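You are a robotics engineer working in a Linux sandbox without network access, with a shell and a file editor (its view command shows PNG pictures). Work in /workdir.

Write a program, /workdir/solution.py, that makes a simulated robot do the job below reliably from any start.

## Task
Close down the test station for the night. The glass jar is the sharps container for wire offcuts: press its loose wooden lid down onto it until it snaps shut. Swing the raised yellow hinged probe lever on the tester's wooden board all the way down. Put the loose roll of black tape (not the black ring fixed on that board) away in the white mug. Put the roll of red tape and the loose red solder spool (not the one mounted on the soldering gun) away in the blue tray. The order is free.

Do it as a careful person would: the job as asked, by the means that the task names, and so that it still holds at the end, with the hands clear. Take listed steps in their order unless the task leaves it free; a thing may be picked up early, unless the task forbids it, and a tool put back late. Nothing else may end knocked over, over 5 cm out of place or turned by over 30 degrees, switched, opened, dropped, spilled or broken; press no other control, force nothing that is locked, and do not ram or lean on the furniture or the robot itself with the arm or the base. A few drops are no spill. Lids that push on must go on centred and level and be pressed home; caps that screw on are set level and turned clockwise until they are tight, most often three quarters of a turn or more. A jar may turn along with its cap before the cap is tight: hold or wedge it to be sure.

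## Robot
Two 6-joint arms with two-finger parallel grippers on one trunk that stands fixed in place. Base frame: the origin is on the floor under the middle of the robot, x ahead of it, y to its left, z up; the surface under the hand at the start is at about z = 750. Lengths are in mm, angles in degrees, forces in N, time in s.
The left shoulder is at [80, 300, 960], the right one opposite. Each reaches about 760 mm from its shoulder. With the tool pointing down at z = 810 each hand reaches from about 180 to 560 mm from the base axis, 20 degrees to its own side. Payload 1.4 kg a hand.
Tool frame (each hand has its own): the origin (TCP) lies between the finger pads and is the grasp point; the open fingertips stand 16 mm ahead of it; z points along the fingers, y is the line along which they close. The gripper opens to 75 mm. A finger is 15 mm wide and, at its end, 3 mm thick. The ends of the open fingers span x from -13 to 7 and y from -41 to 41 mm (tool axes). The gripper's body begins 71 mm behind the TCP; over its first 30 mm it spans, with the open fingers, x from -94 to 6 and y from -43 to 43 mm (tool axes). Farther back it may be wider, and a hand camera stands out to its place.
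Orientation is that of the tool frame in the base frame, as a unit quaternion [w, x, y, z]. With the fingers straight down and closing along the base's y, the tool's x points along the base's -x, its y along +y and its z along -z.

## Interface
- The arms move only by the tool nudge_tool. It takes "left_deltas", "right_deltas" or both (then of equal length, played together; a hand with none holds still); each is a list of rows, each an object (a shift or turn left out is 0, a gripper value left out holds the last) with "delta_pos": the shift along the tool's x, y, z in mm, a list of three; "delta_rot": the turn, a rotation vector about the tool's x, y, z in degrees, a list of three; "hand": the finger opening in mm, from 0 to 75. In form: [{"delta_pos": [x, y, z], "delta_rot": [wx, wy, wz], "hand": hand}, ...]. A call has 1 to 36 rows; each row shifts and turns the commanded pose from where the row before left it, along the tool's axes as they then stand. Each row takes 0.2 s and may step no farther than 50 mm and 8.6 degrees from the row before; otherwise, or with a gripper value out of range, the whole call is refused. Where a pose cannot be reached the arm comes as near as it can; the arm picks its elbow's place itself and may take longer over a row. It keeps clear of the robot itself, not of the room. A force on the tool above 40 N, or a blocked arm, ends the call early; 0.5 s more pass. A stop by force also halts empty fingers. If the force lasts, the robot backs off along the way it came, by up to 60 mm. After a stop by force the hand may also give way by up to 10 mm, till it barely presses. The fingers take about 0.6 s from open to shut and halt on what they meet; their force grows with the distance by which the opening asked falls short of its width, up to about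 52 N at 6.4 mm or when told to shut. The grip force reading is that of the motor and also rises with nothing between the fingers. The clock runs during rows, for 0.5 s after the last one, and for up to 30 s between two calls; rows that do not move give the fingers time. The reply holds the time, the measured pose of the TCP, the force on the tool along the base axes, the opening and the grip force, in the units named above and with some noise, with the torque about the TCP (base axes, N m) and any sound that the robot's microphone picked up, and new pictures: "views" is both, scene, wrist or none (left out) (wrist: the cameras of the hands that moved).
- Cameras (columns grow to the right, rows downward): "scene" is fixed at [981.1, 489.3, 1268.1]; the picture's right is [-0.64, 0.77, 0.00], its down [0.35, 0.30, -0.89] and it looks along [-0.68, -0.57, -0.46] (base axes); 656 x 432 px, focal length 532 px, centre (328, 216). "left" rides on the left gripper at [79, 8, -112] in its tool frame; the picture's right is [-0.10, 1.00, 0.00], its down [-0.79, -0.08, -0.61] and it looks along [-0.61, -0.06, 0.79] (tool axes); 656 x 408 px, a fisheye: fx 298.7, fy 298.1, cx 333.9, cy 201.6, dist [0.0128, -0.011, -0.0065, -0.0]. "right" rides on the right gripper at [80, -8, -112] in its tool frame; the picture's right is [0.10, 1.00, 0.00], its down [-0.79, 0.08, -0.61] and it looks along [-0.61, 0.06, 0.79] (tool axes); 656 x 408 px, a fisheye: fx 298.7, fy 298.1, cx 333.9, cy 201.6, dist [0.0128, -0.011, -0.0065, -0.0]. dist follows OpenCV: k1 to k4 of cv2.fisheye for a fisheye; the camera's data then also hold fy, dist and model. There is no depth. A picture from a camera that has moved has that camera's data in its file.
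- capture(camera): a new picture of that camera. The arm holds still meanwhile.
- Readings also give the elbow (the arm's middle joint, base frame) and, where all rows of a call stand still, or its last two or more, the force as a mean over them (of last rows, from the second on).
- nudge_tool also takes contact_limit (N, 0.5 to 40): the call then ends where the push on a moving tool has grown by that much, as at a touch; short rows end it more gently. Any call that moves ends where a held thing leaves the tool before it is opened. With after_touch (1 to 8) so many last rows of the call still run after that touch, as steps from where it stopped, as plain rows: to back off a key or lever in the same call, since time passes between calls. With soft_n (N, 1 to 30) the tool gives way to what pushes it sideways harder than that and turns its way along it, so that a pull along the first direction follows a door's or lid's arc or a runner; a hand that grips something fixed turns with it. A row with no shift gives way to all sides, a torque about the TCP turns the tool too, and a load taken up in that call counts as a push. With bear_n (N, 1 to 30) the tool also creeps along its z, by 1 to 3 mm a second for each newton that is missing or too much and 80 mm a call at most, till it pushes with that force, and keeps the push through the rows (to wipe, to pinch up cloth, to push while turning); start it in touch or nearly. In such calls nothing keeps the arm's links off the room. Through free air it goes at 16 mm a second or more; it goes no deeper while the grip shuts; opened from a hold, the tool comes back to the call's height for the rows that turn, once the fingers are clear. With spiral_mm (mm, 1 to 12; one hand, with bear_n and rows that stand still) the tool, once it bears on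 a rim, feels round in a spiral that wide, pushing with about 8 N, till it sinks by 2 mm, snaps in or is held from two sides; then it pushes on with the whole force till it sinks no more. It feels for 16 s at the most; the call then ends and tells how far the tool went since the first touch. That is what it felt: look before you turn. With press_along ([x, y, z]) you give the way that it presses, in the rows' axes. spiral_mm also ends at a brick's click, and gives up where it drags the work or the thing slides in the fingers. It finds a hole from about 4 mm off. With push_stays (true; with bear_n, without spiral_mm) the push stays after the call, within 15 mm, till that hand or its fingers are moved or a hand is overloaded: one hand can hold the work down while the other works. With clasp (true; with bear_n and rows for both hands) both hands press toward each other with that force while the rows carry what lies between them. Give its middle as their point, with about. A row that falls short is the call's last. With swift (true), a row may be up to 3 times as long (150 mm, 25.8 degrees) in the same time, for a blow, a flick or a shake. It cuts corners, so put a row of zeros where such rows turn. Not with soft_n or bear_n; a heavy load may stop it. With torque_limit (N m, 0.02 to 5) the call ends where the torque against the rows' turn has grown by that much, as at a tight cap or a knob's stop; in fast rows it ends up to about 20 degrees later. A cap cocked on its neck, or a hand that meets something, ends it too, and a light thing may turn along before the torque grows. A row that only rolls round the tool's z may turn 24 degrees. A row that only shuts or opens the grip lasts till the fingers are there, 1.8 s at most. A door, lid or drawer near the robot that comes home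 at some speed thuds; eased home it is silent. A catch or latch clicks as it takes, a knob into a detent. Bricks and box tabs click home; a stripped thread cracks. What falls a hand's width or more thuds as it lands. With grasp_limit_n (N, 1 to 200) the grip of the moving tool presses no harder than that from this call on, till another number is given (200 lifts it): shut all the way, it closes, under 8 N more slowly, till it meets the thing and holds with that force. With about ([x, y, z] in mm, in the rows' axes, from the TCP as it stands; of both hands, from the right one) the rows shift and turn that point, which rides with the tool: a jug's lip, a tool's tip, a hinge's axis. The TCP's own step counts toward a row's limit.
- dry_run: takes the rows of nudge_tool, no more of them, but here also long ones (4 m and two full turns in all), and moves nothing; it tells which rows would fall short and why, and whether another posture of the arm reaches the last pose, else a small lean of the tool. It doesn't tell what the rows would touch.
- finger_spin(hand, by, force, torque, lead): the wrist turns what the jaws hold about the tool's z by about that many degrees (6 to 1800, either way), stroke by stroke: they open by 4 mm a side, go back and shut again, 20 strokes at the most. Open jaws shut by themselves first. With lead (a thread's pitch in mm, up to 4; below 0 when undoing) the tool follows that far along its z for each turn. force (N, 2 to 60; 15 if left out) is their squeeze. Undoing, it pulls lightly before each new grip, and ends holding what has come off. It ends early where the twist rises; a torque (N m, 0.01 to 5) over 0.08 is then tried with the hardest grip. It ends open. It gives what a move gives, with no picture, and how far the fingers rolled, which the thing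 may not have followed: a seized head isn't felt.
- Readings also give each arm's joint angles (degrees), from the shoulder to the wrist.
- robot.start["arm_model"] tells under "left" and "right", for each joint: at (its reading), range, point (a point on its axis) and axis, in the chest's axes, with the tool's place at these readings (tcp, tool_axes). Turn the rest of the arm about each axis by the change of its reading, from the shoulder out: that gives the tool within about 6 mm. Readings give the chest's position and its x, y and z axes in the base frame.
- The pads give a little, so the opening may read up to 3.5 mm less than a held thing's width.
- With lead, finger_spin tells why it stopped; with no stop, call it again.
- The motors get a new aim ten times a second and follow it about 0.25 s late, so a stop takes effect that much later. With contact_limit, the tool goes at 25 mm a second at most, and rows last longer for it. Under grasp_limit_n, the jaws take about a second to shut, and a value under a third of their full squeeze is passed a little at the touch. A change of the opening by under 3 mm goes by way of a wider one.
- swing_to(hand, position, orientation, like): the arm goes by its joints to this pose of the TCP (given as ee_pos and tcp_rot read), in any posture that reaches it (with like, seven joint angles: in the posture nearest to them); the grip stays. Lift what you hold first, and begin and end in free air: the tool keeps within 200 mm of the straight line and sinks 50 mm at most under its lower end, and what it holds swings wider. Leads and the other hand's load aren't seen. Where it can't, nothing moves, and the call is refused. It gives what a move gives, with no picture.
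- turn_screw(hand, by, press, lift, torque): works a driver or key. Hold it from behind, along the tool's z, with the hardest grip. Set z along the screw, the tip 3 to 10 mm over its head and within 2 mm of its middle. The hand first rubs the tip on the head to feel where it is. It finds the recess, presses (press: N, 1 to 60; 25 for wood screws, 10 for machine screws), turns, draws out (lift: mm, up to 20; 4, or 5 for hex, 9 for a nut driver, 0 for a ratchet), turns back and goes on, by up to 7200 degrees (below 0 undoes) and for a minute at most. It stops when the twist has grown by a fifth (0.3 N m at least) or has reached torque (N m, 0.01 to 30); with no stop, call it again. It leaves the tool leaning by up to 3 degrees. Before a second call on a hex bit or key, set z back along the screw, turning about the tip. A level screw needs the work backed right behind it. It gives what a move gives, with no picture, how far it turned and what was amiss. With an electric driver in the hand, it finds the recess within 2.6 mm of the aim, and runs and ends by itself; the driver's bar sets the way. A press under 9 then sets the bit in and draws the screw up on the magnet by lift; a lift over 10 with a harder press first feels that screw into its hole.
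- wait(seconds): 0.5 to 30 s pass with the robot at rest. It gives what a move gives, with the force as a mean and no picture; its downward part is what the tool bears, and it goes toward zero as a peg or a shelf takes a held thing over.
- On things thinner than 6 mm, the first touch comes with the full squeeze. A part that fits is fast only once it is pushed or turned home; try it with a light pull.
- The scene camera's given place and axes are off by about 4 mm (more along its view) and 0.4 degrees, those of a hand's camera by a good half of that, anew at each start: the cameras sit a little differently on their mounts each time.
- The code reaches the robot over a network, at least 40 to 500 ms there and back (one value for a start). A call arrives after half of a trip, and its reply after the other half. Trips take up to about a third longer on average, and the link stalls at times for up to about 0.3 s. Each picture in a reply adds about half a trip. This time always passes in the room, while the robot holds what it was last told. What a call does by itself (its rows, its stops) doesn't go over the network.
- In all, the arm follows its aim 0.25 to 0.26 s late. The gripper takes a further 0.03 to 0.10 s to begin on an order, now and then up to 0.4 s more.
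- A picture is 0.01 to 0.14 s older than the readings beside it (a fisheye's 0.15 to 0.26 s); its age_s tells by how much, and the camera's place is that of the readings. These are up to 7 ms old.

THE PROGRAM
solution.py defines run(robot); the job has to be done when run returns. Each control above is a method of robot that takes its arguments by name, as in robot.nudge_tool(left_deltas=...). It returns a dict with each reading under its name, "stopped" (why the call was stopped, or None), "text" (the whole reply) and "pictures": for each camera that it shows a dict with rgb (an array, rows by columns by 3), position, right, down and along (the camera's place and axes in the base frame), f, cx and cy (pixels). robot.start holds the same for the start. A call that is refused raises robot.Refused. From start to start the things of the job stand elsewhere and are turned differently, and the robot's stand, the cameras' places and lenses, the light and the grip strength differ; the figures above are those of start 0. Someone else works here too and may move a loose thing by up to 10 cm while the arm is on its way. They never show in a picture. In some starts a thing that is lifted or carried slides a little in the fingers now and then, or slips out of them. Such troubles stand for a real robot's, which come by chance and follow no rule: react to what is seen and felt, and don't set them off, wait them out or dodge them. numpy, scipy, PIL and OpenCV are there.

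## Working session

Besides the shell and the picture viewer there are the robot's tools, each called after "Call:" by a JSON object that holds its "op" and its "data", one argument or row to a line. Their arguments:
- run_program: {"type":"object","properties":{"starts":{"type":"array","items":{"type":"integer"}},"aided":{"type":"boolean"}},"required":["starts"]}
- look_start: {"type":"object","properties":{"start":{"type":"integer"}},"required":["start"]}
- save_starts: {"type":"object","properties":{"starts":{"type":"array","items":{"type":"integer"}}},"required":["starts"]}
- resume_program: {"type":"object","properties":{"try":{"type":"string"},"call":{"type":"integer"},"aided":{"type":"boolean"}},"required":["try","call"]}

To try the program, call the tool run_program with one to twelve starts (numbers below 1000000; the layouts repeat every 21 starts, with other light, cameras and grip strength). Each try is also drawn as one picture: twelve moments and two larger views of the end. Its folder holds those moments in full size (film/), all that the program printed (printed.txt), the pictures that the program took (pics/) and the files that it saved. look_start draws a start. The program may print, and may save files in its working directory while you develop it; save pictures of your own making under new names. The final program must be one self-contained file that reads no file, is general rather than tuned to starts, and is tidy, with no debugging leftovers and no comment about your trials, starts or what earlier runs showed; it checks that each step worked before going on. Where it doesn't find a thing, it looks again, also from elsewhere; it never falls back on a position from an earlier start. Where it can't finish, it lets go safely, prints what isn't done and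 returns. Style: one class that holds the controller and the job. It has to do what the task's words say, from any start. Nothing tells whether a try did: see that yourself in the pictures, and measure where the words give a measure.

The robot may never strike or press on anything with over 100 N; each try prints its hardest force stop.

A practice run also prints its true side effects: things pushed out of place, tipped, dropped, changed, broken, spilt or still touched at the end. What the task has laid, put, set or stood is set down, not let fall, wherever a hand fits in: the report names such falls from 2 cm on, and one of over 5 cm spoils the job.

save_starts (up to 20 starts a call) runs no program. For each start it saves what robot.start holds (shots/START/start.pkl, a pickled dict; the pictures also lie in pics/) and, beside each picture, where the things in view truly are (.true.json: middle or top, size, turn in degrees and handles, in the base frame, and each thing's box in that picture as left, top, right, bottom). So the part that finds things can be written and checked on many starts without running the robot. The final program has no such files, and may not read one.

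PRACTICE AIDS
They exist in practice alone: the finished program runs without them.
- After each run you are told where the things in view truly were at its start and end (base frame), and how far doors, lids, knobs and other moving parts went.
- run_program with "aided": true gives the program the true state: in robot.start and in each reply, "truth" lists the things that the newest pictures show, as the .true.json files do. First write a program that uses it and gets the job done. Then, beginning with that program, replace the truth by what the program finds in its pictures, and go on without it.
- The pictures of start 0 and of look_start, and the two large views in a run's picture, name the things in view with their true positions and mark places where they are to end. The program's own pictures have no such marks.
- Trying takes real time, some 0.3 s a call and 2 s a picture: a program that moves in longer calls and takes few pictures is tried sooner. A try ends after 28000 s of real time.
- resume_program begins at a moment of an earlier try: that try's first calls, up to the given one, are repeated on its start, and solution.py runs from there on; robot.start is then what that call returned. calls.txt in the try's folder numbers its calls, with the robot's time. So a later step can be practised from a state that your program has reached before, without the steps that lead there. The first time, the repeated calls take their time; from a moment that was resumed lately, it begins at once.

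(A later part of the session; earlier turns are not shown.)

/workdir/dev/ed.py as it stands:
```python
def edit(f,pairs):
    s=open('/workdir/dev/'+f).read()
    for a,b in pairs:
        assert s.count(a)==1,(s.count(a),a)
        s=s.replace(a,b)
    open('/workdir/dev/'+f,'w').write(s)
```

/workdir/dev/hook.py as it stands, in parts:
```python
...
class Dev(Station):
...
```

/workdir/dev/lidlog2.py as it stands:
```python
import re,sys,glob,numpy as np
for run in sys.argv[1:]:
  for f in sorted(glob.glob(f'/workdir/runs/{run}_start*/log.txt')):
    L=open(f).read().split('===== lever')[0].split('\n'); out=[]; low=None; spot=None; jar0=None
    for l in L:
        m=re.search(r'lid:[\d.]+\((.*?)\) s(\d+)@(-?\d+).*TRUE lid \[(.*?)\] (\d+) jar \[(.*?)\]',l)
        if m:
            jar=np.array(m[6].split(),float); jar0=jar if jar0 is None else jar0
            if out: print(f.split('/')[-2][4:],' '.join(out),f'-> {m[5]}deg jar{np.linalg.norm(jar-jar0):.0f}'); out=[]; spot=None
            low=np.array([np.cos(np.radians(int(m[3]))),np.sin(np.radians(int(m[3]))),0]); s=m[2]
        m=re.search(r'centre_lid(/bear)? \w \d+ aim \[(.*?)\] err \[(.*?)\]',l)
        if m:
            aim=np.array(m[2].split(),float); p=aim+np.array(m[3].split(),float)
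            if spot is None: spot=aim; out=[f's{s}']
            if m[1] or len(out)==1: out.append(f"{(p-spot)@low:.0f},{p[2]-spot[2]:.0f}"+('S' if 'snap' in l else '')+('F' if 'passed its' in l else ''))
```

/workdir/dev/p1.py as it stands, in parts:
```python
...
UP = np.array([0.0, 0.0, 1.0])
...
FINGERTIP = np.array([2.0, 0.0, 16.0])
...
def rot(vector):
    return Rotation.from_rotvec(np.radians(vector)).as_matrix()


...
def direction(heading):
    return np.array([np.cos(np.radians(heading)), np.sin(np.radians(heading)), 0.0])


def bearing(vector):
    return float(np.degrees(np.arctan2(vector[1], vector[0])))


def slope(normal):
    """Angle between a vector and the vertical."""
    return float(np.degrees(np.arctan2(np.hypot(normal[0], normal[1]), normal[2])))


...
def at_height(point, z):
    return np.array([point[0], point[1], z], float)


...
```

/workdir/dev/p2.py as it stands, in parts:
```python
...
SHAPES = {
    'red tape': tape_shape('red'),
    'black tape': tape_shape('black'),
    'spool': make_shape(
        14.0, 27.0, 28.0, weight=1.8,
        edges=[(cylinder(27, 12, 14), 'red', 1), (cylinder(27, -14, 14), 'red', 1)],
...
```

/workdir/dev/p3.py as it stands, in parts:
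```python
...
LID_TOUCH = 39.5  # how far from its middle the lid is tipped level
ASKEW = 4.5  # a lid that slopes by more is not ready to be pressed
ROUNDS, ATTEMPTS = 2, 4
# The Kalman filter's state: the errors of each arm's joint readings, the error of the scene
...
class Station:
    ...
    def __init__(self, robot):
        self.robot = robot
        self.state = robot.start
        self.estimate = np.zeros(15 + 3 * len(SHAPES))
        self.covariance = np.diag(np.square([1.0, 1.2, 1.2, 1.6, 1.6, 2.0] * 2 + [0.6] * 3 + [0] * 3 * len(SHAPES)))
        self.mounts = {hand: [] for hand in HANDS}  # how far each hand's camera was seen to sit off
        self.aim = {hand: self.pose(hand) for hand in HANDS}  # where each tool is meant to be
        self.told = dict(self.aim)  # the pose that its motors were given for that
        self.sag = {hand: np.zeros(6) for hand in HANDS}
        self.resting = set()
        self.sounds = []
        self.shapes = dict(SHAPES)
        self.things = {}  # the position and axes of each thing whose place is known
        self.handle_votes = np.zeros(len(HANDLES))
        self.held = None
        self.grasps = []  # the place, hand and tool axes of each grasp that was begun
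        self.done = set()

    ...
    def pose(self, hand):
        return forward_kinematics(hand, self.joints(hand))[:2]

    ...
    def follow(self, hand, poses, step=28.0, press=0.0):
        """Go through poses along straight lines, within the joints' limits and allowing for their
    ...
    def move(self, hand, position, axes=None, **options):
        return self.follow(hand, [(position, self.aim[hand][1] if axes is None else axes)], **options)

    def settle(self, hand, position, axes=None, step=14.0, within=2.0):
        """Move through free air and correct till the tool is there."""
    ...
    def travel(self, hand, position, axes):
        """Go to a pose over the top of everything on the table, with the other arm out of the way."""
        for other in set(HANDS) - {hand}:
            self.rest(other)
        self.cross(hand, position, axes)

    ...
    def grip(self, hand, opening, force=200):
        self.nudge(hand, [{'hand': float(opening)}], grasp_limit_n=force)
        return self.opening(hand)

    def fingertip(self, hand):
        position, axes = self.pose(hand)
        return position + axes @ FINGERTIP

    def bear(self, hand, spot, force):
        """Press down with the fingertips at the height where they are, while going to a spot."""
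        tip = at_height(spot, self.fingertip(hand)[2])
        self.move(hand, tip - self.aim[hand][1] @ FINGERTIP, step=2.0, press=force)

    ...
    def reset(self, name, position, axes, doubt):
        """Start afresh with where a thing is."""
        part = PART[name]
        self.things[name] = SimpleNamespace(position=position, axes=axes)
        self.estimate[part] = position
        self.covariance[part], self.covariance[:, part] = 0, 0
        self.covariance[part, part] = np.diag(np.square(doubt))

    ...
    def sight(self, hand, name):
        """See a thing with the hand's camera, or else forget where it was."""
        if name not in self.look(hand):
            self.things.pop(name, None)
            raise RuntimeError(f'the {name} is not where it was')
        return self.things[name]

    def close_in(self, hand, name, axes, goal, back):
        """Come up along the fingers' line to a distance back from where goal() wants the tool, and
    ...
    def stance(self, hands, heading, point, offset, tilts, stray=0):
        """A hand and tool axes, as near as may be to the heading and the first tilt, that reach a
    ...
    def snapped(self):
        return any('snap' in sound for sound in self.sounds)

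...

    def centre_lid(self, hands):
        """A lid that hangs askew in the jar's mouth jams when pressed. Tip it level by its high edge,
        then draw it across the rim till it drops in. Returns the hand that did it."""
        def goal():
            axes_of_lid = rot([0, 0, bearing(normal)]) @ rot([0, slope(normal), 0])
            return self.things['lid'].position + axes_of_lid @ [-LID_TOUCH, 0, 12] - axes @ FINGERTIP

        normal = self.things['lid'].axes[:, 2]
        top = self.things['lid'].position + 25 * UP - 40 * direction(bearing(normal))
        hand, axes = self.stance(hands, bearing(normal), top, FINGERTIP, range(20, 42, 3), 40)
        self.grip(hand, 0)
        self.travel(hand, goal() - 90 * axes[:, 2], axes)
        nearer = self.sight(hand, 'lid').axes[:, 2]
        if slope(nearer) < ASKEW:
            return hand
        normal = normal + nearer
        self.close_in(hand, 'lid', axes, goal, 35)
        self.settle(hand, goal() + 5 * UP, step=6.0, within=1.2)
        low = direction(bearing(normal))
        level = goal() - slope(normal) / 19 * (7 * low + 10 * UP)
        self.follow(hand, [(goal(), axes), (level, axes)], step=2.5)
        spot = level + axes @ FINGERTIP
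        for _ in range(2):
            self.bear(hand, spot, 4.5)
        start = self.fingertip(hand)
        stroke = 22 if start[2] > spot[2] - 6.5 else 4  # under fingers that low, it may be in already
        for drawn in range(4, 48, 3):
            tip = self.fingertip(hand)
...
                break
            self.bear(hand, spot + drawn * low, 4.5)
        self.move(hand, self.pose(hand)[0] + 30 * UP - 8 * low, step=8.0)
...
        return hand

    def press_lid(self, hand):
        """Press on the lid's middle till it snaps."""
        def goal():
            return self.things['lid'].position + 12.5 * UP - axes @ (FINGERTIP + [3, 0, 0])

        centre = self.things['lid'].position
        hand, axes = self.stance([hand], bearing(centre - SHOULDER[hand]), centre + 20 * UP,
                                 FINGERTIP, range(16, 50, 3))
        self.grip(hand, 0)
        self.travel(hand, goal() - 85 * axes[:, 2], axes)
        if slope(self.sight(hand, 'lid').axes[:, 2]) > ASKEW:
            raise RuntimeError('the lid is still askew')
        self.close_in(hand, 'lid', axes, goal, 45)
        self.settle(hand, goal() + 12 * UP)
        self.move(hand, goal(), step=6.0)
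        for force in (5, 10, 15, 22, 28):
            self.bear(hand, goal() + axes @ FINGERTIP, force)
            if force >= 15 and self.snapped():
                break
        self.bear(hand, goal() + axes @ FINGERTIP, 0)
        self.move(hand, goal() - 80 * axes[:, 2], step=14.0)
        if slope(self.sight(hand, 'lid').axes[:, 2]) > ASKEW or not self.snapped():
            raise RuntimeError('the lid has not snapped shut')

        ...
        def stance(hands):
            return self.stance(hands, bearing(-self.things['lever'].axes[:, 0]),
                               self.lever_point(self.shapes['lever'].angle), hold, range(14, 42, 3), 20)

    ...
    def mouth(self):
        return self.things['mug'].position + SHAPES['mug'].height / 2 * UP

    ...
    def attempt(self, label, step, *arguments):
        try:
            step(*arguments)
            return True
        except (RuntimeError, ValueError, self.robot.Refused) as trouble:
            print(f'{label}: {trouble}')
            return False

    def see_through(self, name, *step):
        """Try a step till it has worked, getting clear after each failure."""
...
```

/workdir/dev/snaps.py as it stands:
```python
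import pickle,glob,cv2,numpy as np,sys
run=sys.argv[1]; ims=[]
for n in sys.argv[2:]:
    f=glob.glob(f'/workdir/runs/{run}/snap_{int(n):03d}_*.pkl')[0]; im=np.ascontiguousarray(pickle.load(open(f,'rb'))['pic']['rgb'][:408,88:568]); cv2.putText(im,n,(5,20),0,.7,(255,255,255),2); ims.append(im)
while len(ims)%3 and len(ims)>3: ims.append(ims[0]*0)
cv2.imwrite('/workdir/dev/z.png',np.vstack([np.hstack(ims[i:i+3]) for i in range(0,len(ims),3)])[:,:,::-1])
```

Call:
{"op": "run_program", "data": {
  "starts": [78,82,84,85,86,88,89,90],
  "aided": true
}}

```text
start 78: the program ran to its end; ended at 204 s after 120 calls; force stops 0; side effects: none; picture: runs/025_start78/film.png
truly, at the start (base frame, mm): glass storage jar middle [530.0, -64.0, 792.0], turned -135.0 degrees; probe lever middle [570.0, -281.0, 823.0], turned to 95.0 degrees (shut 0.0, open 95.0); insulating tape middle [617.0, 172.0, 759.0], turned -51.0 degrees; mug middle [656.0, 7.0, 797.0], turned -37.0 degrees; solder spool middle [523.0, 112.0, 764.0], turned -107.0 degrees; blue tray middle [356.0, -118.0, 765.0], turned -122.0 degrees; insulating tape middle [433.0, 4.0, 759.0], turned -101.0 degrees; kitchen scale middle [262.0, -283.0, 759.0], turned -135.0 degrees; kitchen scale tare button middle [162.0, -261.0, 769.0], slid to -0.0 (shut 0.0, open 2.0); lid middle [527.0, -67.0, 844.0], turned -135.0 degrees; led tester cord middle [550.0, -379.0, 776.0]
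truly, at the end (base frame, mm): glass storage jar middle [531.0, -63.0, 792.0], turned -135.0 degrees; probe lever middle [532.0, -244.0, 780.0], turned to -0.0 degrees (shut 0.0, open 95.0); mug middle [656.0, 7.0, 797.0], turned -37.0 degrees; solder spool middle [393.0, -139.0, 768.0], turned -137.0 degrees; blue tray middle [356.0, -118.0, 765.0], turned -122.0 degrees; insulating tape middle [318.0, -94.0, 763.0], turned -100.0 degrees; kitchen scale middle [262.0, -283.0, 759.0], turned -135.0 degrees; kitchen scale tare button middle [162.0, -261.0, 769.0], slid to -0.0 (shut 0.0, open 2.0); led tester cord middle [550.0, -379.0, 776.0]; fume fan plug middle [481.0, -566.0, 787.0], turned -135.0 degrees; led tester plug middle [552.0, -495.0, 787.0], turned -135.0 degrees; lid middle [531.0, -63.0, 838.0], turned -136.0 degrees; fume fan cord middle [612.0, -350.0, 761.0]; test button middle [660.0, -242.0, 817.0], slid to -0.0 (shut 0.0, open 4.0); soldering gun plug middle [490.0, 90.0, 665.0], turned -135.0 degrees; voltage dial middle [696.0, -212.0, 820.0], turned to 0.0 degrees (shut -40.0, open 40.0)
truly, parts that move: probe lever turns from 0 (shut) to 95 (open) degrees: 95 at the start, -0 to 95 on the way, -0 at the end; kitchen scale tare button slides from 0 (shut) to 2 (open) mm: -0 at the start, -0 to -0 on the way, -0 at the end; test button slides from 0 (shut) to 4 (open) mm: -0 at the start, -0 to -0 on the way, -0 at the end; voltage dial turns from -40 (shut) to 40 (open) degrees: 0 at the start, 0 to 0 on the way, 0 at the end; tester power switch slides from 0 (shut) to 12 (open) mm: 0 at the start, 0 to 0 on the way, 0 at the end; top bench drawer unit drawer slides from 0 (shut) to 315 (open) mm: 0 at the start, 0 to 0 on the way,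 0 at the end; gun power switch slides from 0 (shut) to 8 (open) mm: 8 at the start, 8 to 8 on the way, 8 at the end; pliers handle turns from 0 (shut) to 32 (open) degrees: 17 at the start, 17 to 17 on the way, 17 at the end
The test station is closed down.

start 82: the program ran to its end; ended at 207 s after 120 calls; force stops 0; side effects: none; picture: runs/025_start82/film.png
truly, at the start (base frame, mm): glass storage jar middle [495.0, -28.0, 792.0], turned -135.0 degrees; probe lever middle [534.0, -246.0, 823.0], turned to 95.0 degrees (shut 0.0, open 95.0); insulating tape middle [566.0, 177.0, 759.0], turned 160.0 degrees; mug middle [625.0, 32.0, 797.0], turned 17.0 degrees; solder spool middle [447.0, 119.0, 764.0], turned 174.0 degrees; blue tray middle [350.0, -110.0, 765.0], turned -132.0 degrees; insulating tape middle [368.0, 44.0, 759.0], turned -138.0 degrees; kitchen scale middle [226.0, -247.0, 759.0], turned -135.0 degrees; lid middle [492.0, -32.0, 844.0], turned -135.0 degrees; led tester cord middle [514.0, -343.0, 776.0]; soldering gun plug middle [455.0, 125.0, 665.0], turned -135.0 degrees
truly, at the end (base frame, mm): glass storage jar middle [495.0, -28.0, 792.0], turned -135.0 degrees; probe lever middle [497.0, -209.0, 780.0], turned to -0.0 degrees (shut 0.0, open 95.0); mug middle [625.0, 32.0, 797.0], turned 17.0 degrees; solder spool middle [315.0, -76.0, 768.0], turned 128.0 degrees; blue tray middle [350.0, -110.0, 765.0], turned -132.0 degrees; insulating tape middle [382.0, -137.0, 763.0], turned -152.0 degrees; kitchen scale middle [226.0, -247.0, 759.0], turned -135.0 degrees; led tester cord middle [514.0, -343.0, 776.0]; led tester plug middle [516.0, -460.0, 787.0], turned -135.0 degrees; fume fan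 plug middle [445.0, -530.0, 787.0], turned -135.0 degrees; fume fan cord middle [576.0, -314.0, 761.0]; test button middle [625.0, -206.0, 817.0], slid to -0.0 (shut 0.0, open 4.0); lid middle [495.0, -28.0, 837.0], turned -136.0 degrees; soldering gun plug middle [455.0, 125.0, 665.0], turned -135.0 degrees; voltage dial middle [660.0, -177.0, 820.0], turned to 0.0 degrees (shut -40.0, open 40.0); soldering gun middle [700.0, 338.0, 766.0], turned -133.0 degrees
truly, parts that move: probe lever turns from 0 (shut) to 95 (open) degrees: 95 at the start, 0 to 95 on the way, -0 at the end; test button slides from 0 (shut) to 4 (open) mm: -0 at the start, -0 to -0 on the way, -0 at the end; voltage dial turns from -40 (shut) to 40 (open) degrees: 0 at the start, 0 to 0 on the way, 0 at the end; tester power switch slides from 0 (shut) to 12 (open) mm: 0 at the start, 0 to 0 on the way, 0 at the end; top bench drawer unit drawer slides from 0 (shut) to 315 (open) mm: 0 at the start, 0 to 0 on the way, 0 at the end; kitchen scale tare button slides from 0 (shut) to 2 (open) mm: -0 at the start, -0 to -0 on the way, -0 at the end; pliers handle turns from 0 (shut) to 32 (open) degrees: 17 at the start, 17 to 17 on the way, 17 at the end; gun power switch slides from 0 (shut) to 8 (open) mm: 8 at the start, 8 to 8 on the way, 8 at the end
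The test station is closed down.

start 84: the program ran to its end; ended at 210 s after 120 calls; force stops 0; side effects: none; picture: runs/025_start84/film.png
truly, at the start (base frame, mm): glass storage jar middle [530.0, -64.0, 792.0], turned -135.0 degrees; probe lever middle [570.0, -281.0, 823.0], turned to 95.0 degrees (shut 0.0, open 95.0); insulating tape middle [590.0, 133.0, 759.0], turned 76.0 degrees; mug middle [658.0, 6.0, 797.0], turned 146.0 degrees; solder spool middle [506.0, 86.0, 764.0], turned -76.0 degrees; blue tray middle [385.0, -145.0, 765.0], turned -132.0 degrees; insulating tape middle [405.0, 11.0, 759.0], turned 130.0 degrees; kitchen scale middle [262.0, -283.0, 759.0], turned -135.0 degrees; led tester cord middle [550.0, -379.0, 776.0]; fume fan cord middle [612.0, -350.0, 761.0]; led tester plug middle [552.0, -495.0, 787.0], turned -135.0 degrees; lid middle [527.0, -67.0, 844.0], turned -135.0 degrees; test button middle [660.0, -242.0, 817.0], slid to -0.0 (shut 0.0, open 4.0); fume fan plug middle [481.0, -566.0, 787.0], turned -135.0 degrees; soldering gun plug middle [490.0, 90.0, 665.0], turned -135.0 degrees; voltage dial middle [696.0, -212.0, 820.0], turned to 0.0 degrees (shut -40.0, open 40.0)
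truly, at the end (base frame, mm): glass storage jar middle [530.0, -64.0, 792.0], turned -135.0 degrees; probe lever middle [532.0, -244.0, 780.0], turned to -0.0 degrees (shut 0.0, open 95.0); mug middle [658.0, 6.0, 797.0], turned 146.0 degrees; solder spool middle [344.0, -114.0, 768.0], turned -106.0 degrees; blue tray middle [383.0, -149.0, 765.0], turned -132.0 degrees; insulating tape middle [413.0, -175.0, 763.0], turned 47.0 degrees; kitchen scale middle [262.0, -283.0, 759.0], turned -135.0 degrees; kitchen scale tare button middle [162.0, -261.0, 769.0], slid to -0.0 (shut 0.0, open 2.0); led tester cord middle [550.0, -379.0, 776.0]; fume fan plug middle [481.0, -566.0, 787.0], turned -135.0 degrees; led tester plug middle [552.0, -495.0, 787.0], turned -135.0 degrees; lid middle [531.0, -63.0, 838.0], turned -136.0 degrees; fume fan cord middle [612.0, -350.0, 761.0]; test button middle [660.0, -242.0, 817.0], slid to -0.0 (shut 0.0, open 4.0); voltage dial middle [696.0, -212.0, 820.0], turned to 0.0 degrees (shut -40.0, open 40.0); soldering gun plug middle [490.0, 90.0, 665.0], turned -135.0 degrees
truly, parts that move: probe lever turns from 0 (shut) to 95 (open) degrees: 95 at the start, -0 to 95 on the way, -0 at the end; test button slides from 0 (shut) to 4 (open) mm: -0 at the start, -0 to -0 on the way, -0 at the end; voltage dial turns from -40 (shut) to 40 (open) degrees: 0 at the start, 0 to 0 on the way, 0 at the end; top bench drawer unit drawer slides from 0 (shut) to 315 (open) mm: 0 at the start, 0 to 0 on the way, 0 at the end; tester power switch slides from 0 (shut) to 12 (open) mm: 0 at the start, 0 to 0 on the way, 0 at the end; kitchen scale tare button slides from 0 (shut) to 2 (open) mm: -0 at the start, -0 to -0 on the way, -0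 at the end; pliers handle turns from 0 (shut) to 32 (open) degrees: 17 at the start, 17 to 17 on the way, 17 at the end; gun power switch slides from 0 (shut) to 8 (open) mm: 8 at the start, 8 to 8 on the way, 8 at the end
The test station is closed down.

start 85: the program ran to its end; ended at 224 s after 122 calls; force stops 0; side effects: none; picture: runs/025_start85/film.png
truly, at the start (base frame, mm): glass storage jar middle [495.0, -28.0, 792.0], turned -135.0 degrees; probe lever middle [534.0, -246.0, 823.0], turned to 95.0 degrees (shut 0.0, open 95.0); insulating tape middle [571.0, 159.0, 759.0], turned -49.0 degrees; mug middle [615.0, 37.0, 797.0], turned 151.0 degrees; solder spool middle [453.0, 99.0, 764.0], turned -76.0 degrees; blue tray middle [333.0, -101.0, 765.0], turned -139.0 degrees; insulating tape middle [372.0, 49.0, 759.0], turned -125.0 degrees; led tester cord middle [514.0, -343.0, 776.0]; led tester plug middle [516.0, -460.0, 787.0], turned -135.0 degrees; kitchen scale middle [226.0, -247.0, 759.0], turned -135.0 degrees; fume fan cord middle [576.0, -314.0, 761.0]; fume fan plug middle [445.0, -530.0, 787.0], turned -135.0 degrees; test button middle [625.0, -206.0, 817.0], slid to -0.0 (shut 0.0, open 4.0); soldering gun plug middle [455.0, 125.0, 665.0], turned -135.0 degrees; gun power switch middle [664.0, 307.0, 786.0], slid to 8.0 (shut 0.0, open 8.0); lid middle [492.0, -32.0, 844.0], turned -135.0 degrees
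truly, at the end (base frame, mm): glass storage jar middle [495.0, -28.0, 792.0], turned -135.0 degrees; probe lever middle [497.0, -209.0, 780.0], turned to -0.0 degrees (shut 0.0, open 95.0); mug middle [615.0, 37.0, 797.0], turned 151.0 degrees; solder spool middle [298.0, -72.0, 768.0], turned -135.0 degrees; blue tray middle [329.0, -106.0, 765.0], turned -139.0 degrees; insulating tape middle [357.0, -138.0, 763.0], turned -127.0 degrees; kitchen scale middle [226.0, -247.0, 759.0], turned -135.0 degrees; kitchen scale tare button middle [127.0, -226.0, 769.0], slid to -0.0 (shut 0.0, open 2.0); led tester cord middle [514.0, -343.0, 776.0]; fume fan plug middle [445.0, -530.0, 787.0], turned -135.0 degrees; led tester plug middle [516.0, -460.0, 787.0], turned -135.0 degrees; fume fan cord middle [576.0, -314.0, 761.0]; lid middle [495.0, -28.0, 838.0], turned -135.0 degrees; test button middle [625.0, -206.0, 817.0], slid to -0.0 (shut 0.0, open 4.0); soldering gun plug middle [455.0, 125.0, 665.0], turned -135.0 degrees; gun power switch middle [664.0, 307.0, 786.0], slid to 8.0 (shut 0.0, open 8.0)
truly, parts that move: probe lever turns from 0 (shut) to 95 (open) degrees: 95 at the start, -0 to 95 on the way, -0 at the end; test button slides from 0 (shut) to 4 (open) mm: -0 at the start, -0 to -0 on the way, -0 at the end; gun power switch slides from 0 (shut) to 8 (open) mm: 8 at the start, 8 to 8 on the way, 8 at the end; voltage dial turns from -40 (shut) to 40 (open) degrees: 0 at the start, 0 to 0 on the way, 0 at the end; kitchen scale tare button slides from 0 (shut) to 2 (open) mm: -0 at the start, -0 to -0 on the way, -0 at the end; tester power switch slides from 0 (shut) to 12 (open) mm: 0 at the start, 0 to 0 on the way, 0 at the end; pliers handle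 turns from 0 (shut) to 32 (open) degrees: 17 at the start, 17 to 17 on the way, 17 at the end
black tape: the black tape has been moved
The test station is closed down.

start 86: the program ran to its end; ended at 461 s after 277 calls; force stops 0; side effects: none; picture: runs/025_start86/film.png
truly, at the start (base frame, mm): glass storage jar middle [495.0, -28.0, 792.0], turned -135.0 degrees; probe lever middle [534.0, -246.0, 823.0], turned to 95.0 degrees (shut 0.0, open 95.0); insulating tape middle [586.0, 193.0, 759.0], turned 158.0 degrees; mug middle [634.0, 38.0, 797.0], turned -88.0 degrees; solder spool middle [445.0, 103.0, 764.0], turned 10.0 degrees; blue tray middle [361.0, -119.0, 765.0], turned -133.0 degrees; insulating tape middle [385.0, 19.0, 759.0], turned -43.0 degrees; led tester cord middle [514.0, -343.0, 776.0]; led tester plug middle [516.0, -460.0, 787.0], turned -135.0 degrees; fume fan cord middle [576.0, -314.0, 761.0]; kitchen scale middle [226.0, -247.0, 759.0], turned -135.0 degrees; fume fan plug middle [445.0, -530.0, 787.0], turned -135.0 degrees; test button middle [625.0, -206.0, 817.0], slid to -0.0 (shut 0.0, open 4.0); gun power switch middle [664.0, 307.0, 786.0], slid to 8.0 (shut 0.0, open 8.0); soldering gun plug middle [455.0, 125.0, 665.0], turned -135.0 degrees; lid middle [492.0, -32.0, 844.0], turned -135.0 degrees
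truly, at the end (base frame, mm): glass storage jar middle [496.0, -27.0, 792.0], turned -135.0 degrees; probe lever middle [497.0, -209.0, 780.0], turned to -0.0 degrees (shut 0.0, open 95.0); mug middle [634.0, 38.0, 797.0], turned -88.0 degrees; solder spool middle [325.0, -87.0, 768.0], turned -47.0 degrees; blue tray middle [359.0, -119.0, 765.0], turned -132.0 degrees; insulating tape middle [388.0, -147.0, 763.0], turned -138.0 degrees; kitchen scale middle [226.0, -247.0, 759.0], turned -135.0 degrees; led tester cord middle [514.0, -343.0, 776.0]; fume fan plug middle [445.0, -530.0, 787.0], turned -135.0 degrees; led tester plug middle [516.0, -460.0, 787.0], turned -135.0 degrees; fume fan cord middle [576.0, -314.0, 761.0]; test button middle [625.0, -206.0, 817.0], slid to -0.0 (shut 0.0, open 4.0); lid middle [496.0, -27.0, 837.0], turned -136.0 degrees; soldering gun plug middle [455.0, 125.0, 665.0], turned -135.0 degrees; gun power switch middle [664.0, 307.0, 786.0], slid to 8.0 (shut 0.0, open 8.0); voltage dial middle [660.0, -177.0, 820.0], turned to 0.0 degrees (shut -40.0, open 40.0)
truly, parts that move: probe lever turns from 0 (shut) to 95 (open) degrees: 95 at the start, 0 to 95 on the way, -0 at the end; test button slides from 0 (shut) to 4 (open) mm: -0 at the start, -0 to -0 on the way, -0 at the end; gun power switch slides from 0 (shut) to 8 (open) mm: 8 at the start, 8 to 8 on the way, 8 at the end; voltage dial turns from -40 (shut) to 40 (open) degrees: 0 at the start, 0 to 0 on the way, 0 at the end; tester power switch slides from 0 (shut) to 12 (open) mm: 0 at the start, 0 to 0 on the way, 0 at the end; pliers handle turns from 0 (shut) to 32 (open) degrees: 17 at the start, 17 to 17 on the way, 17 at the end; solder feed trigger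 slides from 0 (shut) to 9 (open) mm: -0 at the start, -0 to -0 on the way, -0 at the end
lid: the lid is still askew
lid: the lid is still askew
lid: the lid is still askew
lid: the lid is still askew
lid: the lid is still askew
lid: the lid is still askew
The test station is closed down.

start 88: the program ran to its end; ended at 210 s after 118 calls; force stops 0; side effects: none; picture: runs/025_start88/film.png
truly, at the start (base frame, mm): glass storage jar middle [530.0, -64.0, 792.0], turned -135.0 degrees; probe lever middle [570.0, -281.0, 823.0], turned to 95.0 degrees (shut 0.0, open 95.0); insulating tape middle [625.0, 160.0, 759.0], turned -130.0 degrees; mug middle [604.0, 32.0, 797.0], turned -134.0 degrees; solder spool middle [525.0, 92.0, 764.0], turned 40.0 degrees; blue tray middle [356.0, -120.0, 765.0], turned -140.0 degrees; insulating tape middle [415.0, 13.0, 759.0], turned 129.0 degrees; kitchen scale middle [262.0, -283.0, 759.0], turned -135.0 degrees; led tester cord middle [550.0, -379.0, 776.0]; fume fan cord middle [612.0, -350.0, 761.0]; led tester plug middle [552.0, -495.0, 787.0], turned -135.0 degrees; lid middle [527.0, -67.0, 844.0], turned -135.0 degrees; test button middle [660.0, -242.0, 817.0], slid to -0.0 (shut 0.0, open 4.0); fume fan plug middle [481.0, -566.0, 787.0], turned -135.0 degrees; soldering gun plug middle [490.0, 90.0, 665.0], turned -135.0 degrees; voltage dial middle [696.0, -212.0, 820.0], turned to 0.0 degrees (shut -40.0, open 40.0)
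truly, at the end (base frame, mm): glass storage jar middle [530.0, -64.0, 792.0], turned -135.0 degrees; probe lever middle [532.0, -244.0, 780.0], turned to -0.0 degrees (shut 0.0, open 95.0); mug middle [694.0, 27.0, 797.0], turned -134.0 degrees; solder spool middle [380.0, -154.0, 768.0], turned 9.0 degrees; blue tray middle [352.0, -124.0, 765.0], turned -140.0 degrees; insulating tape middle [322.0, -87.0, 763.0], turned 112.0 degrees; kitchen scale middle [262.0, -283.0, 759.0], turned -135.0 degrees; kitchen scale tare button middle [162.0, -261.0, 769.0], slid to -0.0 (shut 0.0, open 2.0); led tester cord middle [550.0, -379.0, 776.0]; fume fan plug middle [481.0, -566.0, 787.0], turned -135.0 degrees; led tester plug middle [552.0, -495.0, 787.0], turned -135.0 degrees; lid middle [530.0, -64.0, 837.0], turned -136.0 degrees; fume fan cord middle [612.0, -350.0, 761.0]; test button middle [660.0, -242.0, 817.0], slid to -0.0 (shut 0.0, open 4.0); soldering gun plug middle [490.0, 90.0, 665.0], turned -135.0 degrees; voltage dial middle [696.0, -212.0, 820.0], turned to 0.0 degrees (shut -40.0, open 40.0)
truly, parts that move: probe lever turns from 0 (shut) to 95 (open) degrees: 95 at the start, -0 to 95 on the way, -0 at the end; test button slides from 0 (shut) to 4 (open) mm: -0 at the start, -0 to -0 on the way, -0 at the end; voltage dial turns from -40 (shut) to 40 (open) degrees: 0 at the start, 0 to 0 on the way, 0 at the end; top bench drawer unit drawer slides from 0 (shut) to 315 (open) mm: 0 at the start, 0 to 0 on the way, 0 at the end; tester power switch slides from 0 (shut) to 12 (open) mm: 0 at the start, 0 to 0 on the way, 0 at the end; kitchen scale tare button slides from 0 (shut) to 2 (open) mm: -0 at the start, -0 to -0 on the way, -0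 at the end; pliers handle turns from 0 (shut) to 32 (open) degrees: 17 at the start, 17 to 17 on the way, 17 at the end; gun power switch slides from 0 (shut) to 8 (open) mm: 8 at the start, 8 to 8 on the way, 8 at the end
The test station is closed down.

start 89: the program ran to its end; ended at 227 s after 125 calls; force stops 0; side effects: none; picture: runs/025_start89/film.png
truly, at the start (base frame, mm): glass storage jar middle [495.0, -28.0, 792.0], turned -135.0 degrees; probe lever middle [534.0, -246.0, 823.0], turned to 95.0 degrees (shut 0.0, open 95.0); insulating tape middle [538.0, 165.0, 759.0], turned -131.0 degrees; mug middle [584.0, 47.0, 797.0], turned -64.0 degrees; solder spool middle [468.0, 110.0, 764.0], turned 158.0 degrees; blue tray middle [316.0, -62.0, 765.0], turned 46.0 degrees; insulating tape middle [386.0, 48.0, 759.0], turned 34.0 degrees; led tester cord middle [514.0, -343.0, 776.0]; kitchen scale middle [226.0, -247.0, 759.0], turned -135.0 degrees; fume fan cord middle [576.0, -314.0, 761.0]; led tester plug middle [516.0, -460.0, 787.0], turned -135.0 degrees; fume fan plug middle [445.0, -530.0, 787.0], turned -135.0 degrees; test button middle [625.0, -206.0, 817.0], slid to -0.0 (shut 0.0, open 4.0); soldering gun plug middle [455.0, 125.0, 665.0], turned -135.0 degrees; lid middle [492.0, -32.0, 844.0], turned -135.0 degrees; voltage dial middle [660.0, -177.0, 820.0], turned to 0.0 degrees (shut -40.0, open 40.0)
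truly, at the end (base frame, mm): glass storage jar middle [495.0, -28.0, 792.0], turned -135.0 degrees; probe lever middle [497.0, -209.0, 780.0], turned to -0.0 degrees (shut 0.0, open 95.0); mug middle [584.0, 47.0, 797.0], turned -64.0 degrees; solder spool middle [281.0, -29.0, 768.0], turned 51.0 degrees; blue tray middle [313.0, -66.0, 765.0], turned 46.0 degrees; insulating tape middle [345.0, -94.0, 763.0], turned 19.0 degrees; kitchen scale middle [226.0, -247.0, 759.0], turned -135.0 degrees; led tester cord middle [514.0, -343.0, 776.0]; led tester plug middle [516.0, -460.0, 787.0], turned -135.0 degrees; fume fan plug middle [445.0, -530.0, 787.0], turned -135.0 degrees; fume fan cord middle [576.0, -314.0, 761.0]; test button middle [625.0, -206.0, 817.0], slid to -0.0 (shut 0.0, open 4.0); lid middle [495.0, -28.0, 838.0], turned -135.0 degrees; soldering gun plug middle [455.0, 125.0, 665.0], turned -135.0 degrees; voltage dial middle [660.0, -177.0, 820.0], turned to 0.0 degrees (shut -40.0, open 40.0); soldering gun middle [700.0, 338.0, 766.0], turned -133.0 degrees
truly, parts that move: probe lever turns from 0 (shut) to 95 (open) degrees: 95 at the start, 0 to 95 on the way, -0 at the end; test button slides from 0 (shut) to 4 (open) mm: -0 at the start, -0 to -0 on the way, -0 at the end; voltage dial turns from -40 (shut) to 40 (open) degrees: 0 at the start, 0 to 0 on the way, 0 at the end; tester power switch slides from 0 (shut) to 12 (open) mm: 0 at the start, 0 to 0 on the way, 0 at the end; kitchen scale tare button slides from 0 (shut) to 2 (open) mm: -0 at the start, -0 to -0 on the way, -0 at the end; pliers handle turns from 0 (shut) to 32 (open) degrees: 17 at the start, 17 to 17 on the way, 17 at the end; gun power switch slides from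 0 (shut) to 8 (open) mm: 8 at the start, 8 to 8 on the way, 8 at the end
The test station is closed down.

start 90: the program ran to its end; ended at 216 s after 120 calls; force stops 0; side effects: none; picture: runs/025_start90/film.png
truly, at the start (base frame, mm): glass storage jar middle [530.0, 7.0, 792.0], turned -135.0 degrees; probe lever middle [570.0, -210.0, 823.0], turned to 95.0 degrees (shut 0.0, open 95.0); insulating tape middle [588.0, 203.0, 759.0], turned -20.0 degrees; mug middle [663.0, 79.0, 797.0], turned 43.0 degrees; solder spool middle [511.0, 117.0, 764.0], turned 61.0 degrees; blue tray middle [385.0, -74.0, 765.0], turned -132.0 degrees; insulating tape middle [433.0, 54.0, 759.0], turned -42.0 degrees; led tester cord middle [550.0, -308.0, 776.0]; kitchen scale middle [262.0, -212.0, 759.0], turned -135.0 degrees; led tester plug middle [552.0, -424.0, 787.0], turned -135.0 degrees; fume fan plug middle [481.0, -495.0, 787.0], turned -135.0 degrees; fume fan cord middle [612.0, -279.0, 761.0]; soldering gun plug middle [490.0, 160.0, 665.0], turned -135.0 degrees; test button middle [660.0, -171.0, 817.0], slid to -0.0 (shut 0.0, open 4.0); lid middle [527.0, 3.0, 844.0], turned -135.0 degrees; short wire middle [526.0, 11.0, 756.0], turned -135.0 degrees
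truly, at the end (base frame, mm): glass storage jar middle [530.0, 7.0, 792.0], turned -135.0 degrees; probe lever middle [532.0, -173.0, 780.0], turned to -0.0 degrees (shut 0.0, open 95.0); mug middle [663.0, 79.0, 797.0], turned 43.0 degrees; solder spool middle [350.0, -47.0, 768.0], turned 78.0 degrees; blue tray middle [384.0, -76.0, 765.0], turned -132.0 degrees; insulating tape middle [416.0, -109.0, 763.0], turned -42.0 degrees; kitchen scale middle [262.0, -212.0, 759.0], turned -135.0 degrees; kitchen scale tare button middle [162.0, -190.0, 769.0], slid to -0.0 (shut 0.0, open 2.0); fume fan plug middle [481.0, -495.0, 787.0], turned -135.0 degrees; led tester cord middle [550.0, -308.0, 776.0]; led tester plug middle [552.0, -424.0, 787.0], turned -135.0 degrees; fume fan cord middle [612.0, -279.0, 761.0]; soldering gun plug middle [490.0, 160.0, 665.0], turned -135.0 degrees; test button middle [660.0, -171.0, 817.0], slid to -0.0 (shut 0.0, open 4.0); lid middle [531.0, 7.0, 838.0], turned -135.0 degrees
truly, parts that move: probe lever turns from 0 (shut) to 95 (open) degrees: 95 at the start, 0 to 95 on the way, -0 at the end; test button slides from 0 (shut) to 4 (open) mm: -0 at the start, -0 to -0 on the way, -0 at the end; voltage dial turns from -40 (shut) to 40 (open) degrees: 0 at the start, 0 to 0 on the way, 0 at the end; kitchen scale tare button slides from 0 (shut) to 2 (open) mm: -0 at the start, -0 to -0 on the way, -0 at the end; tester power switch slides from 0 (shut) to 12 (open) mm: 0 at the start, 0 to 0 on the way, 0 at the end; top bench drawer unit drawer slides from 0 (shut) to 315 (open) mm: 0 at the start, 0 to 0 on the way, 0 at the end; pliers handle turns from 0 (shut) to 32 (open) degrees: 17 at the start, 17 to 17 on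 the way, 17 at the end; gun power switch slides from 0 (shut) to 8 (open) mm: 8 at the start, 8 to 8 on the way, 8 at the end
The test station is closed down.
```

```bash
cd /workdir/dev; python3 lidlog2.py 025; grep -h "LOOK\|TROUBLE" ../runs/025_start86/log.txt | sed -n '1,36p' | grep -o "LOOK [0-9]* [a-z]*\|lid:[^ ]* s[^ ]*\|TRUE.*jar\|TROUBLE" | tr '\n' ' ' | sed 's/LOOK/\nLOOK/g'
```

```text
start78 s18 2,3 -0,2 -3,1 -4,-0 -4,-0 -3,-0 1,1 4,2 4,2 5,1 5,1 16,-7 -> 0deg jar1
start82 s17 2,4 1,4 1,3 2,2 2,2 3,2 3,2 4,2 4,2 5,2 6,2 14,1 21,-7S -> 0deg jar0
start84 s17 4,7 -3,5 -2,4 2,4 2,4 2,4 3,4 4,3 8,-6 -> 0deg jar0
start85 s19 2,5 -3,3 -7,0 -6,0 -5,0 -4,0 -3,0 1,-8 -> 0deg jar0
start86 s18 3,7 1,5 1,5 2,5 2,5 3,5 3,5 4,4 4,4 7,4 9,4 17,4 21,4 25,3 -> 9deg jar0
start86 s8 7,10 -0,8 0,7 1,7 2,7 2,6 3,7 8,8 12,7 16,7 19,6 23,6 -> 9deg jar0
start86 s8 7,10 0,8 1,7 3,7 3,7 3,6 7,8 11,7 13,7 17,6 19,6 22,5 25,5 -> 9deg jar1
start86 s8 6,9 0,7 -2,6 2,6 3,6 3,6 6,7 10,7 12,6 16,6 19,5 22,5 -> 8deg jar1
start88 s17 0,6 -4,5 -4,4 -3,3 -3,3 -2,3 -2,3 -1,3 -1,3 8,-6 -> 0deg jar0
start89 s16 4,7 1,5 1,4 2,3 2,3 3,3 3,3 4,3 4,2 5,2 12,-6 -> 0deg jar0
start90 s17 2,5 -5,3 -5,3 -4,2 -4,2 -2,2 1,2 3,2 11,3 15,1 17,-7 -> 0deg jar0

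LOOK 1 right lid:0.56(8,18,-3) s15@50 
LOOK 2 left lid:0.72(5,3,-1) s20@52 
LOOK 3 scene lid:0.85(4,3,-1) s20@50 TRUE lid [492. -32. 844.] 19 jar 
LOOK 4 right lid:0.68(1,2,-1) s17@47 TRUE lid [492. -32. 844.] 19 jar 
LOOK 5 right lid:0.65(-0,1,-1) s18@45 TRUE lid [492. -32. 844.] 19 jar 
LOOK 6 right lid:0.58(1,1,-2) s7@29 TRUE lid [492. -30. 842.] 9 jar TROUBLE 
LOOK 7 scene lid:0.83(1,1,-2) s10@32 TRUE lid [492. -30. 842.] 9 jar 
LOOK 8 right lid:0.68(0,1,-1) s8@30 TRUE lid [492. -30. 842.] 9 jar 
LOOK 9 right lid:0.65(-0,0,-1) s8@29 TRUE lid [492. -30. 842.] 9 jar 
LOOK 10 right lid:0.59(0,0,-2) s7@29 TRUE lid [493. -29. 842.] 9 jar TROUBLE 
LOOK 11 scene lid:0.83(-0,0,-2) s11@34 TRUE lid [493. -29. 842.] 9 jar 
LOOK 12 right lid:0.67(-1,-0,-1) s8@30 TRUE lid [493. -29. 842.] 9 jar 
LOOK 13 right lid:0.65(-1,-0,-1) s8@29 TRUE lid [493. -29. 842.] 9 jar 
LOOK 14 right lid:0.57(0,0,-2) s7@29 TRUE lid [493. -29. 842.] 9 jar TROUBLE 
LOOK 15 scene lid:0.83(-0,0,-2) s11@34 TRUE lid [493. -29. 842.] 9 jar 
LOOK 16 right lid:0.67(-1,0,-1) s8@30 TRUE lid [493. -29. 842.] 9 jar 
LOOK 17 right lid:0.65(-1,0,-1) s8@29 TRUE lid [493. -29. 842.] 9 jar 
LOOK 18 right lid:0.58(0,1,-2) s7@29 TRUE lid [493. -29. 842.] 8 jar TROUBLE 
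LOOK 19 right lid:0.69(-1,-0,-2) s7@18 
LOOK 20 right 
LOOK 22 right lid:0.66(-3,-0,-2) s8@28 
LOOK 23 right lid:0.62(-3,-0,-2) s8@24 
LOOK 24 right lid:0.68(-3,-1,-1) s8@33 
LOOK 25 right lid:0.70(-3,-1,-1) s8@36 
LOOK 26 left lid:0.74(-3,-2,-1) s9@36 
LOOK 27 left lid:0.56(-2,-2,-1) s8@38 
LOOK 28 left lid:0.67(-2,-2,-1) s9@43 
LOOK 29 left lid:0.67(-2,-2,-1) s9@42 
LOOK 30 left lid:0.68(-2,-1,-1) s9@44 
LOOK 31 left 
LOOK 32 left lid:0.41(-2,-1,-1) s7@45 
LOOK 33 left lid:0.49(-3,-1,-1) s8@42 
```

```bash
cd /workdir/dev; python3 - <<'E'
s=open('lidlog2.py').read().replace(".split('===== lever')[0]","")
open('lidlog2.py','w').write(s)
E
python3 lidlog2.py 025 | grep start86 | tail -3; grep -h "centre_lid/settle\|centre_lid r\|centre_lid l" ../runs/025_start86/log.txt | cut -c1-110 | head -12; python3 snaps.py 025_start86 5 9 10
```

```text
start86 s8 7,9 -1,7 -0,7 3,6 3,7 3,6 8,8 10,7 13,7 17,6 20,6 22,5 -> 9deg jar1
start86 s8 6,9 -2,7 -2,6 1,6 2,6 2,6 3,6 8,7 11,7 15,6 18,6 22,5 -> 9deg jar1
start86 s8 5,9 -4,6 -5,5 -6,4 -5,4 2,6 2,6 2,6 8,-3 -> 0deg jar1
[30] close_lid/centre_lid/settle r 5 aim [467.5 -59.2 887.6] err [ 0.5 -0.5 -0.1] w 0.0
[33] close_lid/centre_lid r 8 aim [462.9 -64.5 872.6] err [2.8 1.2 6.6] w 0.0
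[50] close_lid/centre_lid r 5 aim [474.7 -51.8 905.6] err [1.9 1.6 0.4] w 0.0
[71] close_lid/centre_lid/settle r 5 aim [457.2 -50.7 880.2] err [-2.9 -1.2  0.1] w 0.0
[72] close_lid/centre_lid/settle r 1 aim [457.2 -50.7 880.2] err [-1.4 -1.8  0.7] w 0.0
[73] close_lid/centre_lid/settle r 1 aim [457.2 -50.7 880.2] err [1.3 1.3 1.1] w 0.0
[74] close_lid/centre_lid/settle r 1 aim [457.2 -50.7 880.2] err [1.6 0.3 1.2] w 0.0
[76] close_lid/centre_lid r 6 aim [454.3 -52.4 870.4] err [5.4 3.9 9.5] w 0.0
[91] close_lid/centre_lid r 5 aim [467.3 -44.9 905.9] err [ 1.7  1.7 -2. ] w 0.0
[111] close_lid/centre_lid/settle r 5 aim [457.8 -51.1 880.2] err [-1.  -0.5  0.2] w 0.0
[113] close_lid/centre_lid r 6 aim [454.9 -53.  870.4] err [5.3 4.  9.5] w 0.0
[129] close_lid/centre_lid r 5 aim [469.5 -43.8 905.2] err [3.1 2.1 1.1] w 0.0
```

View /workdir/dev/z.png

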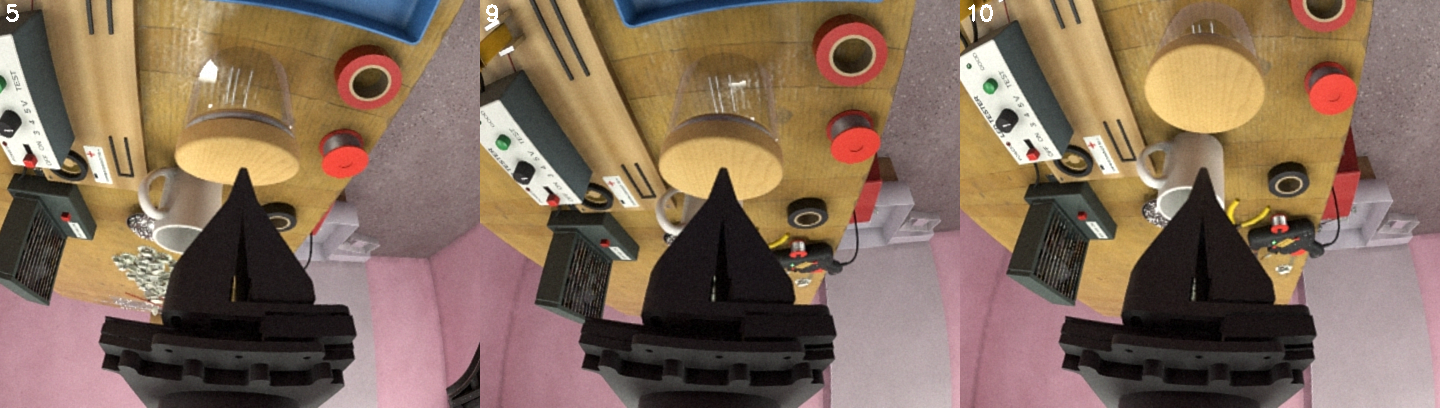

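```bash
cd /workdir/dev; cat e8.py; for r in 025_start86 021_start58 022_start65 022_start68 024_start79; do grep -n "capture" ../runs/$r/calls.txt | sed -n '6p' | cut -c1-100; done; head -3 ../runs/025_start86/calls.txt | cut -c1-200
cat > /tmp/e.py <<'E'
import sys; sys.path.insert(0,'/workdir/dev')
from ed import edit
s=open('/workdir/dev/p3.py').read()
a=s.index('    def centre_lid('); b=s.index('    def press_lid(')
new='''    def centre_lid(self, hands):
        """A lid that lies askew on the jar jams when pressed: bring it to drop into the jar's mouth.
        Returns the hand that did it."""
        def goal():
            axes_of_lid = rot([0, 0, bearing(normal)]) @ rot([0, slope(normal), 0])
            return self.things['lid'].position + axes_of_lid @ [-LID_TOUCH, 0, 12] - axes @ FINGERTIP

        normal = self.things['lid'].axes[:, 2]
        top = self.things['lid'].position + 25 * UP - 40 * direction(bearing(normal))
        hand, axes = self.stance(hands, bearing(normal), top, FINGERTIP, range(20, 42, 3), 40)
        self.grip(hand, 0)
        self.travel(hand, goal() - 90 * axes[:, 2], axes)
        nearer = self.sight(hand, 'lid').axes[:, 2]
        if slope(nearer) < ASKEW:
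            return hand
        normal = normal + nearer
        self.close_in(hand, 'lid', axes, goal, 35)
        low = direction(bearing(normal))
        self.tipped = slope(normal) > WEDGED or not self.tipped
        if self.tipped:
            self.tip_lid(hand, goal(), low, slope(normal))
        else:
            self.slide_lid(hand, goal(), low)
        self.move(hand, self.pose(hand)[0] + 30 * UP - 8 * low, step=8.0)
        self.reset('lid', at_height(self.things['lid'].position + 6 * low, SHAPES['lid'].z - 2), np.eye(3), (8, 8, 4))
        return hand

    def tip_lid(self, hand, touch, low, angle):
        """Tip the lid level by its high edge, then draw it toward its low side till it drops in."""
        axes = self.aim[hand][1]
        self.settle(hand, touch + 5 * UP, step=6.0, within=1.2)
        level = touch - angle / 19 * (7 * low + 10 * UP)
        self.follow(hand, [(touch, axes), (level, axes)], step=2.5)
        spot = level + axes @ FINGERTIP
        for _ in range(2):
            self.bear(hand, spot, 4.5)
        start = self.fingertip(hand)
        stroke = 22 if start[2] > spot[2] - 6.5 else 4  # under fingers that low, it may be in already
        for drawn in range(4, 48, 3):
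            tip = self.fingertip(hand)
            if self.snapped() or tip[2] < min(start[2], spot[2] + 4) - 5 or (tip - start) @ low > stroke:
                break
            self.bear(hand, spot + drawn * low, 4.5)

    def slide_lid(self, hand, touch, low):
        """Push a lid that lies on the jar's rim toward its low side, high enough to miss it once it is in."""
        self.move(hand, touch + 10 * UP - 18 * low, step=8.0)
        self.settle(hand, touch - 8 * UP - 16 * low, step=6.0, within=1.2)
        self.settle(hand, touch - 8 * UP + 2 * low, step=2.0)

'''
open('/workdir/dev/p3.py','w').write(s[:a]+new+s[b:])
edit('p3.py',[('''ASKEW = 4.5  # a lid that slopes by more is not ready to be pressed
''','''ASKEW, WEDGED = 4.5, 13.0  # slopes beyond which the lid is not ready to be pressed, and cannot slide
'''),('''        self.held = None
        self.grasps''','''        self.tipped = False  # whether the last try at the lid was to tip it
        self.held = None
        self.grasps''')])
E
python3 /tmp/e.py
cat > e11.py <<'E'
def run(robot):
    s=Dev(robot); s.tipped=True; s.attempt('survey',s.inspect); s.see_through('lid',s.close_lid)
E
./mk.sh hook.py e11.py
```

```text
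HOOK_OVERHANG=-11.0
class Exp(Dev):
    def bear(s,hand,spot,force):
        super().bear(hand,spot,force)
        T=truths(s.robot.capture(camera='scene').get('truth',[]))
        if 'lid' in T and 'jar' in T: s.log('TRUTH F',force,'lid',T['lid']-T['jar'],T['tilt'],'jar',T['jar'],'tip',s.fingertip(hand)-T['jar'],'told',spot-T['jar'],s.state[hand+'_contact_force'],s.snapped())
def run(robot):
    S=Exp(robot); S.attempt('survey',S.inspect); S.attempt('lid',S.close_lid)
34:34 53.0 s capture
34:34 43.7 s capture
33:33 44.9 s capture
37:37 50.3 s capture
36:36 58.8 s capture
1 0.9 s nudge_tool
2 3.2 s nudge_tool
3 5.9 s nudge_tool
```

Call:
{"op": "resume_program", "data": {
  "try": "025_start86",
  "call": 34,
  "aided": true
}}

```text
start 86: the program ran to its end; ended at 225 s after 104 calls; force stops 0; side effects: none; picture: runs/026_start86/film.png
truly, at the start (base frame, mm): glass storage jar middle [495.0, -28.0, 792.0], turned -135.0 degrees; probe lever middle [534.0, -246.0, 823.0], turned to 95.0 degrees (shut 0.0, open 95.0); insulating tape middle [586.0, 193.0, 759.0], turned 158.0 degrees; mug middle [634.0, 38.0, 797.0], turned -88.0 degrees; solder spool middle [445.0, 103.0, 764.0], turned 10.0 degrees; blue tray middle [361.0, -119.0, 765.0], turned -133.0 degrees; insulating tape middle [385.0, 19.0, 759.0], turned -43.0 degrees; led tester cord middle [514.0, -343.0, 776.0]; led tester plug middle [516.0, -460.0, 787.0], turned -135.0 degrees; fume fan cord middle [576.0, -314.0, 761.0]; kitchen scale middle [226.0, -247.0, 759.0], turned -135.0 degrees; fume fan plug middle [445.0, -530.0, 787.0], turned -135.0 degrees; test button middle [625.0, -206.0, 817.0], slid to -0.0 (shut 0.0, open 4.0); gun power switch middle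 [664.0, 307.0, 786.0], slid to 8.0 (shut 0.0, open 8.0); soldering gun plug middle [455.0, 125.0, 665.0], turned -135.0 degrees; lid middle [492.0, -32.0, 844.0], turned -135.0 degrees
truly, at the end (base frame, mm): glass storage jar middle [532.0, -5.0, 792.0], turned -135.0 degrees; probe lever middle [534.0, -246.0, 823.0], turned to 95.0 degrees (shut 0.0, open 95.0); insulating tape middle [586.0, 193.0, 759.0], turned 158.0 degrees; mug middle [634.0, 38.0, 797.0], turned -88.0 degrees; solder spool middle [445.0, 103.0, 764.0], turned 10.0 degrees; blue tray middle [361.0, -119.0, 765.0], turned -133.0 degrees; insulating tape middle [385.0, 19.0, 759.0], turned -43.0 degrees; lid middle [532.0, -5.0, 838.0], turned -134.0 degrees; voltage dial middle [660.0, -177.0, 820.0], turned to 0.0 degrees (shut -40.0, open 40.0); test button middle [625.0, -206.0, 817.0], slid to -0.0 (shut 0.0, open 4.0); tester power switch middle [700.0, -134.0, 818.0], slid to 0.0 (shut 0.0, open 12.0); soldering gun plug middle [455.0, 125.0, 665.0], turned -135.0 degrees; steel wool middle [771.0, 99.0, 768.0], turned -135.0 degrees; steel dish middle [771.0, 99.0, 759.0], turned -135.0 degrees; fume fan cord middle [576.0, -314.0, 761.0]; pliers handle middle [719.0, 199.0, 755.0], turned to 17.0 degrees (shut 0.0, open 32.0)
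truly, parts that move: probe lever turns from 0 (shut) to 95 (open) degrees: 95 at the start, 95 to 95 on the way, 95 at the end; test button slides from 0 (shut) to 4 (open) mm: -0 at the start, -0 to -0 on the way, -0 at the end; gun power switch slides from 0 (shut) to 8 (open) mm: 8 at the start, 8 to 8 on the way, 8 at the end; voltage dial turns from -40 (shut) to 40 (open) degrees: 0 at the start, 0 to 0 on the way, 0 at the end; tester power switch slides from 0 (shut) to 12 (open) mm: 0 at the start, 0 to 0 on the way, 0 at the end; pliers handle turns from 0 (shut) to 32 (open) degrees: 17 at the start, 17 to 17 on the way, 17 at the end
lid: the lid is still askew
lid: the lid is still askew
lid: the lid is still askew
```

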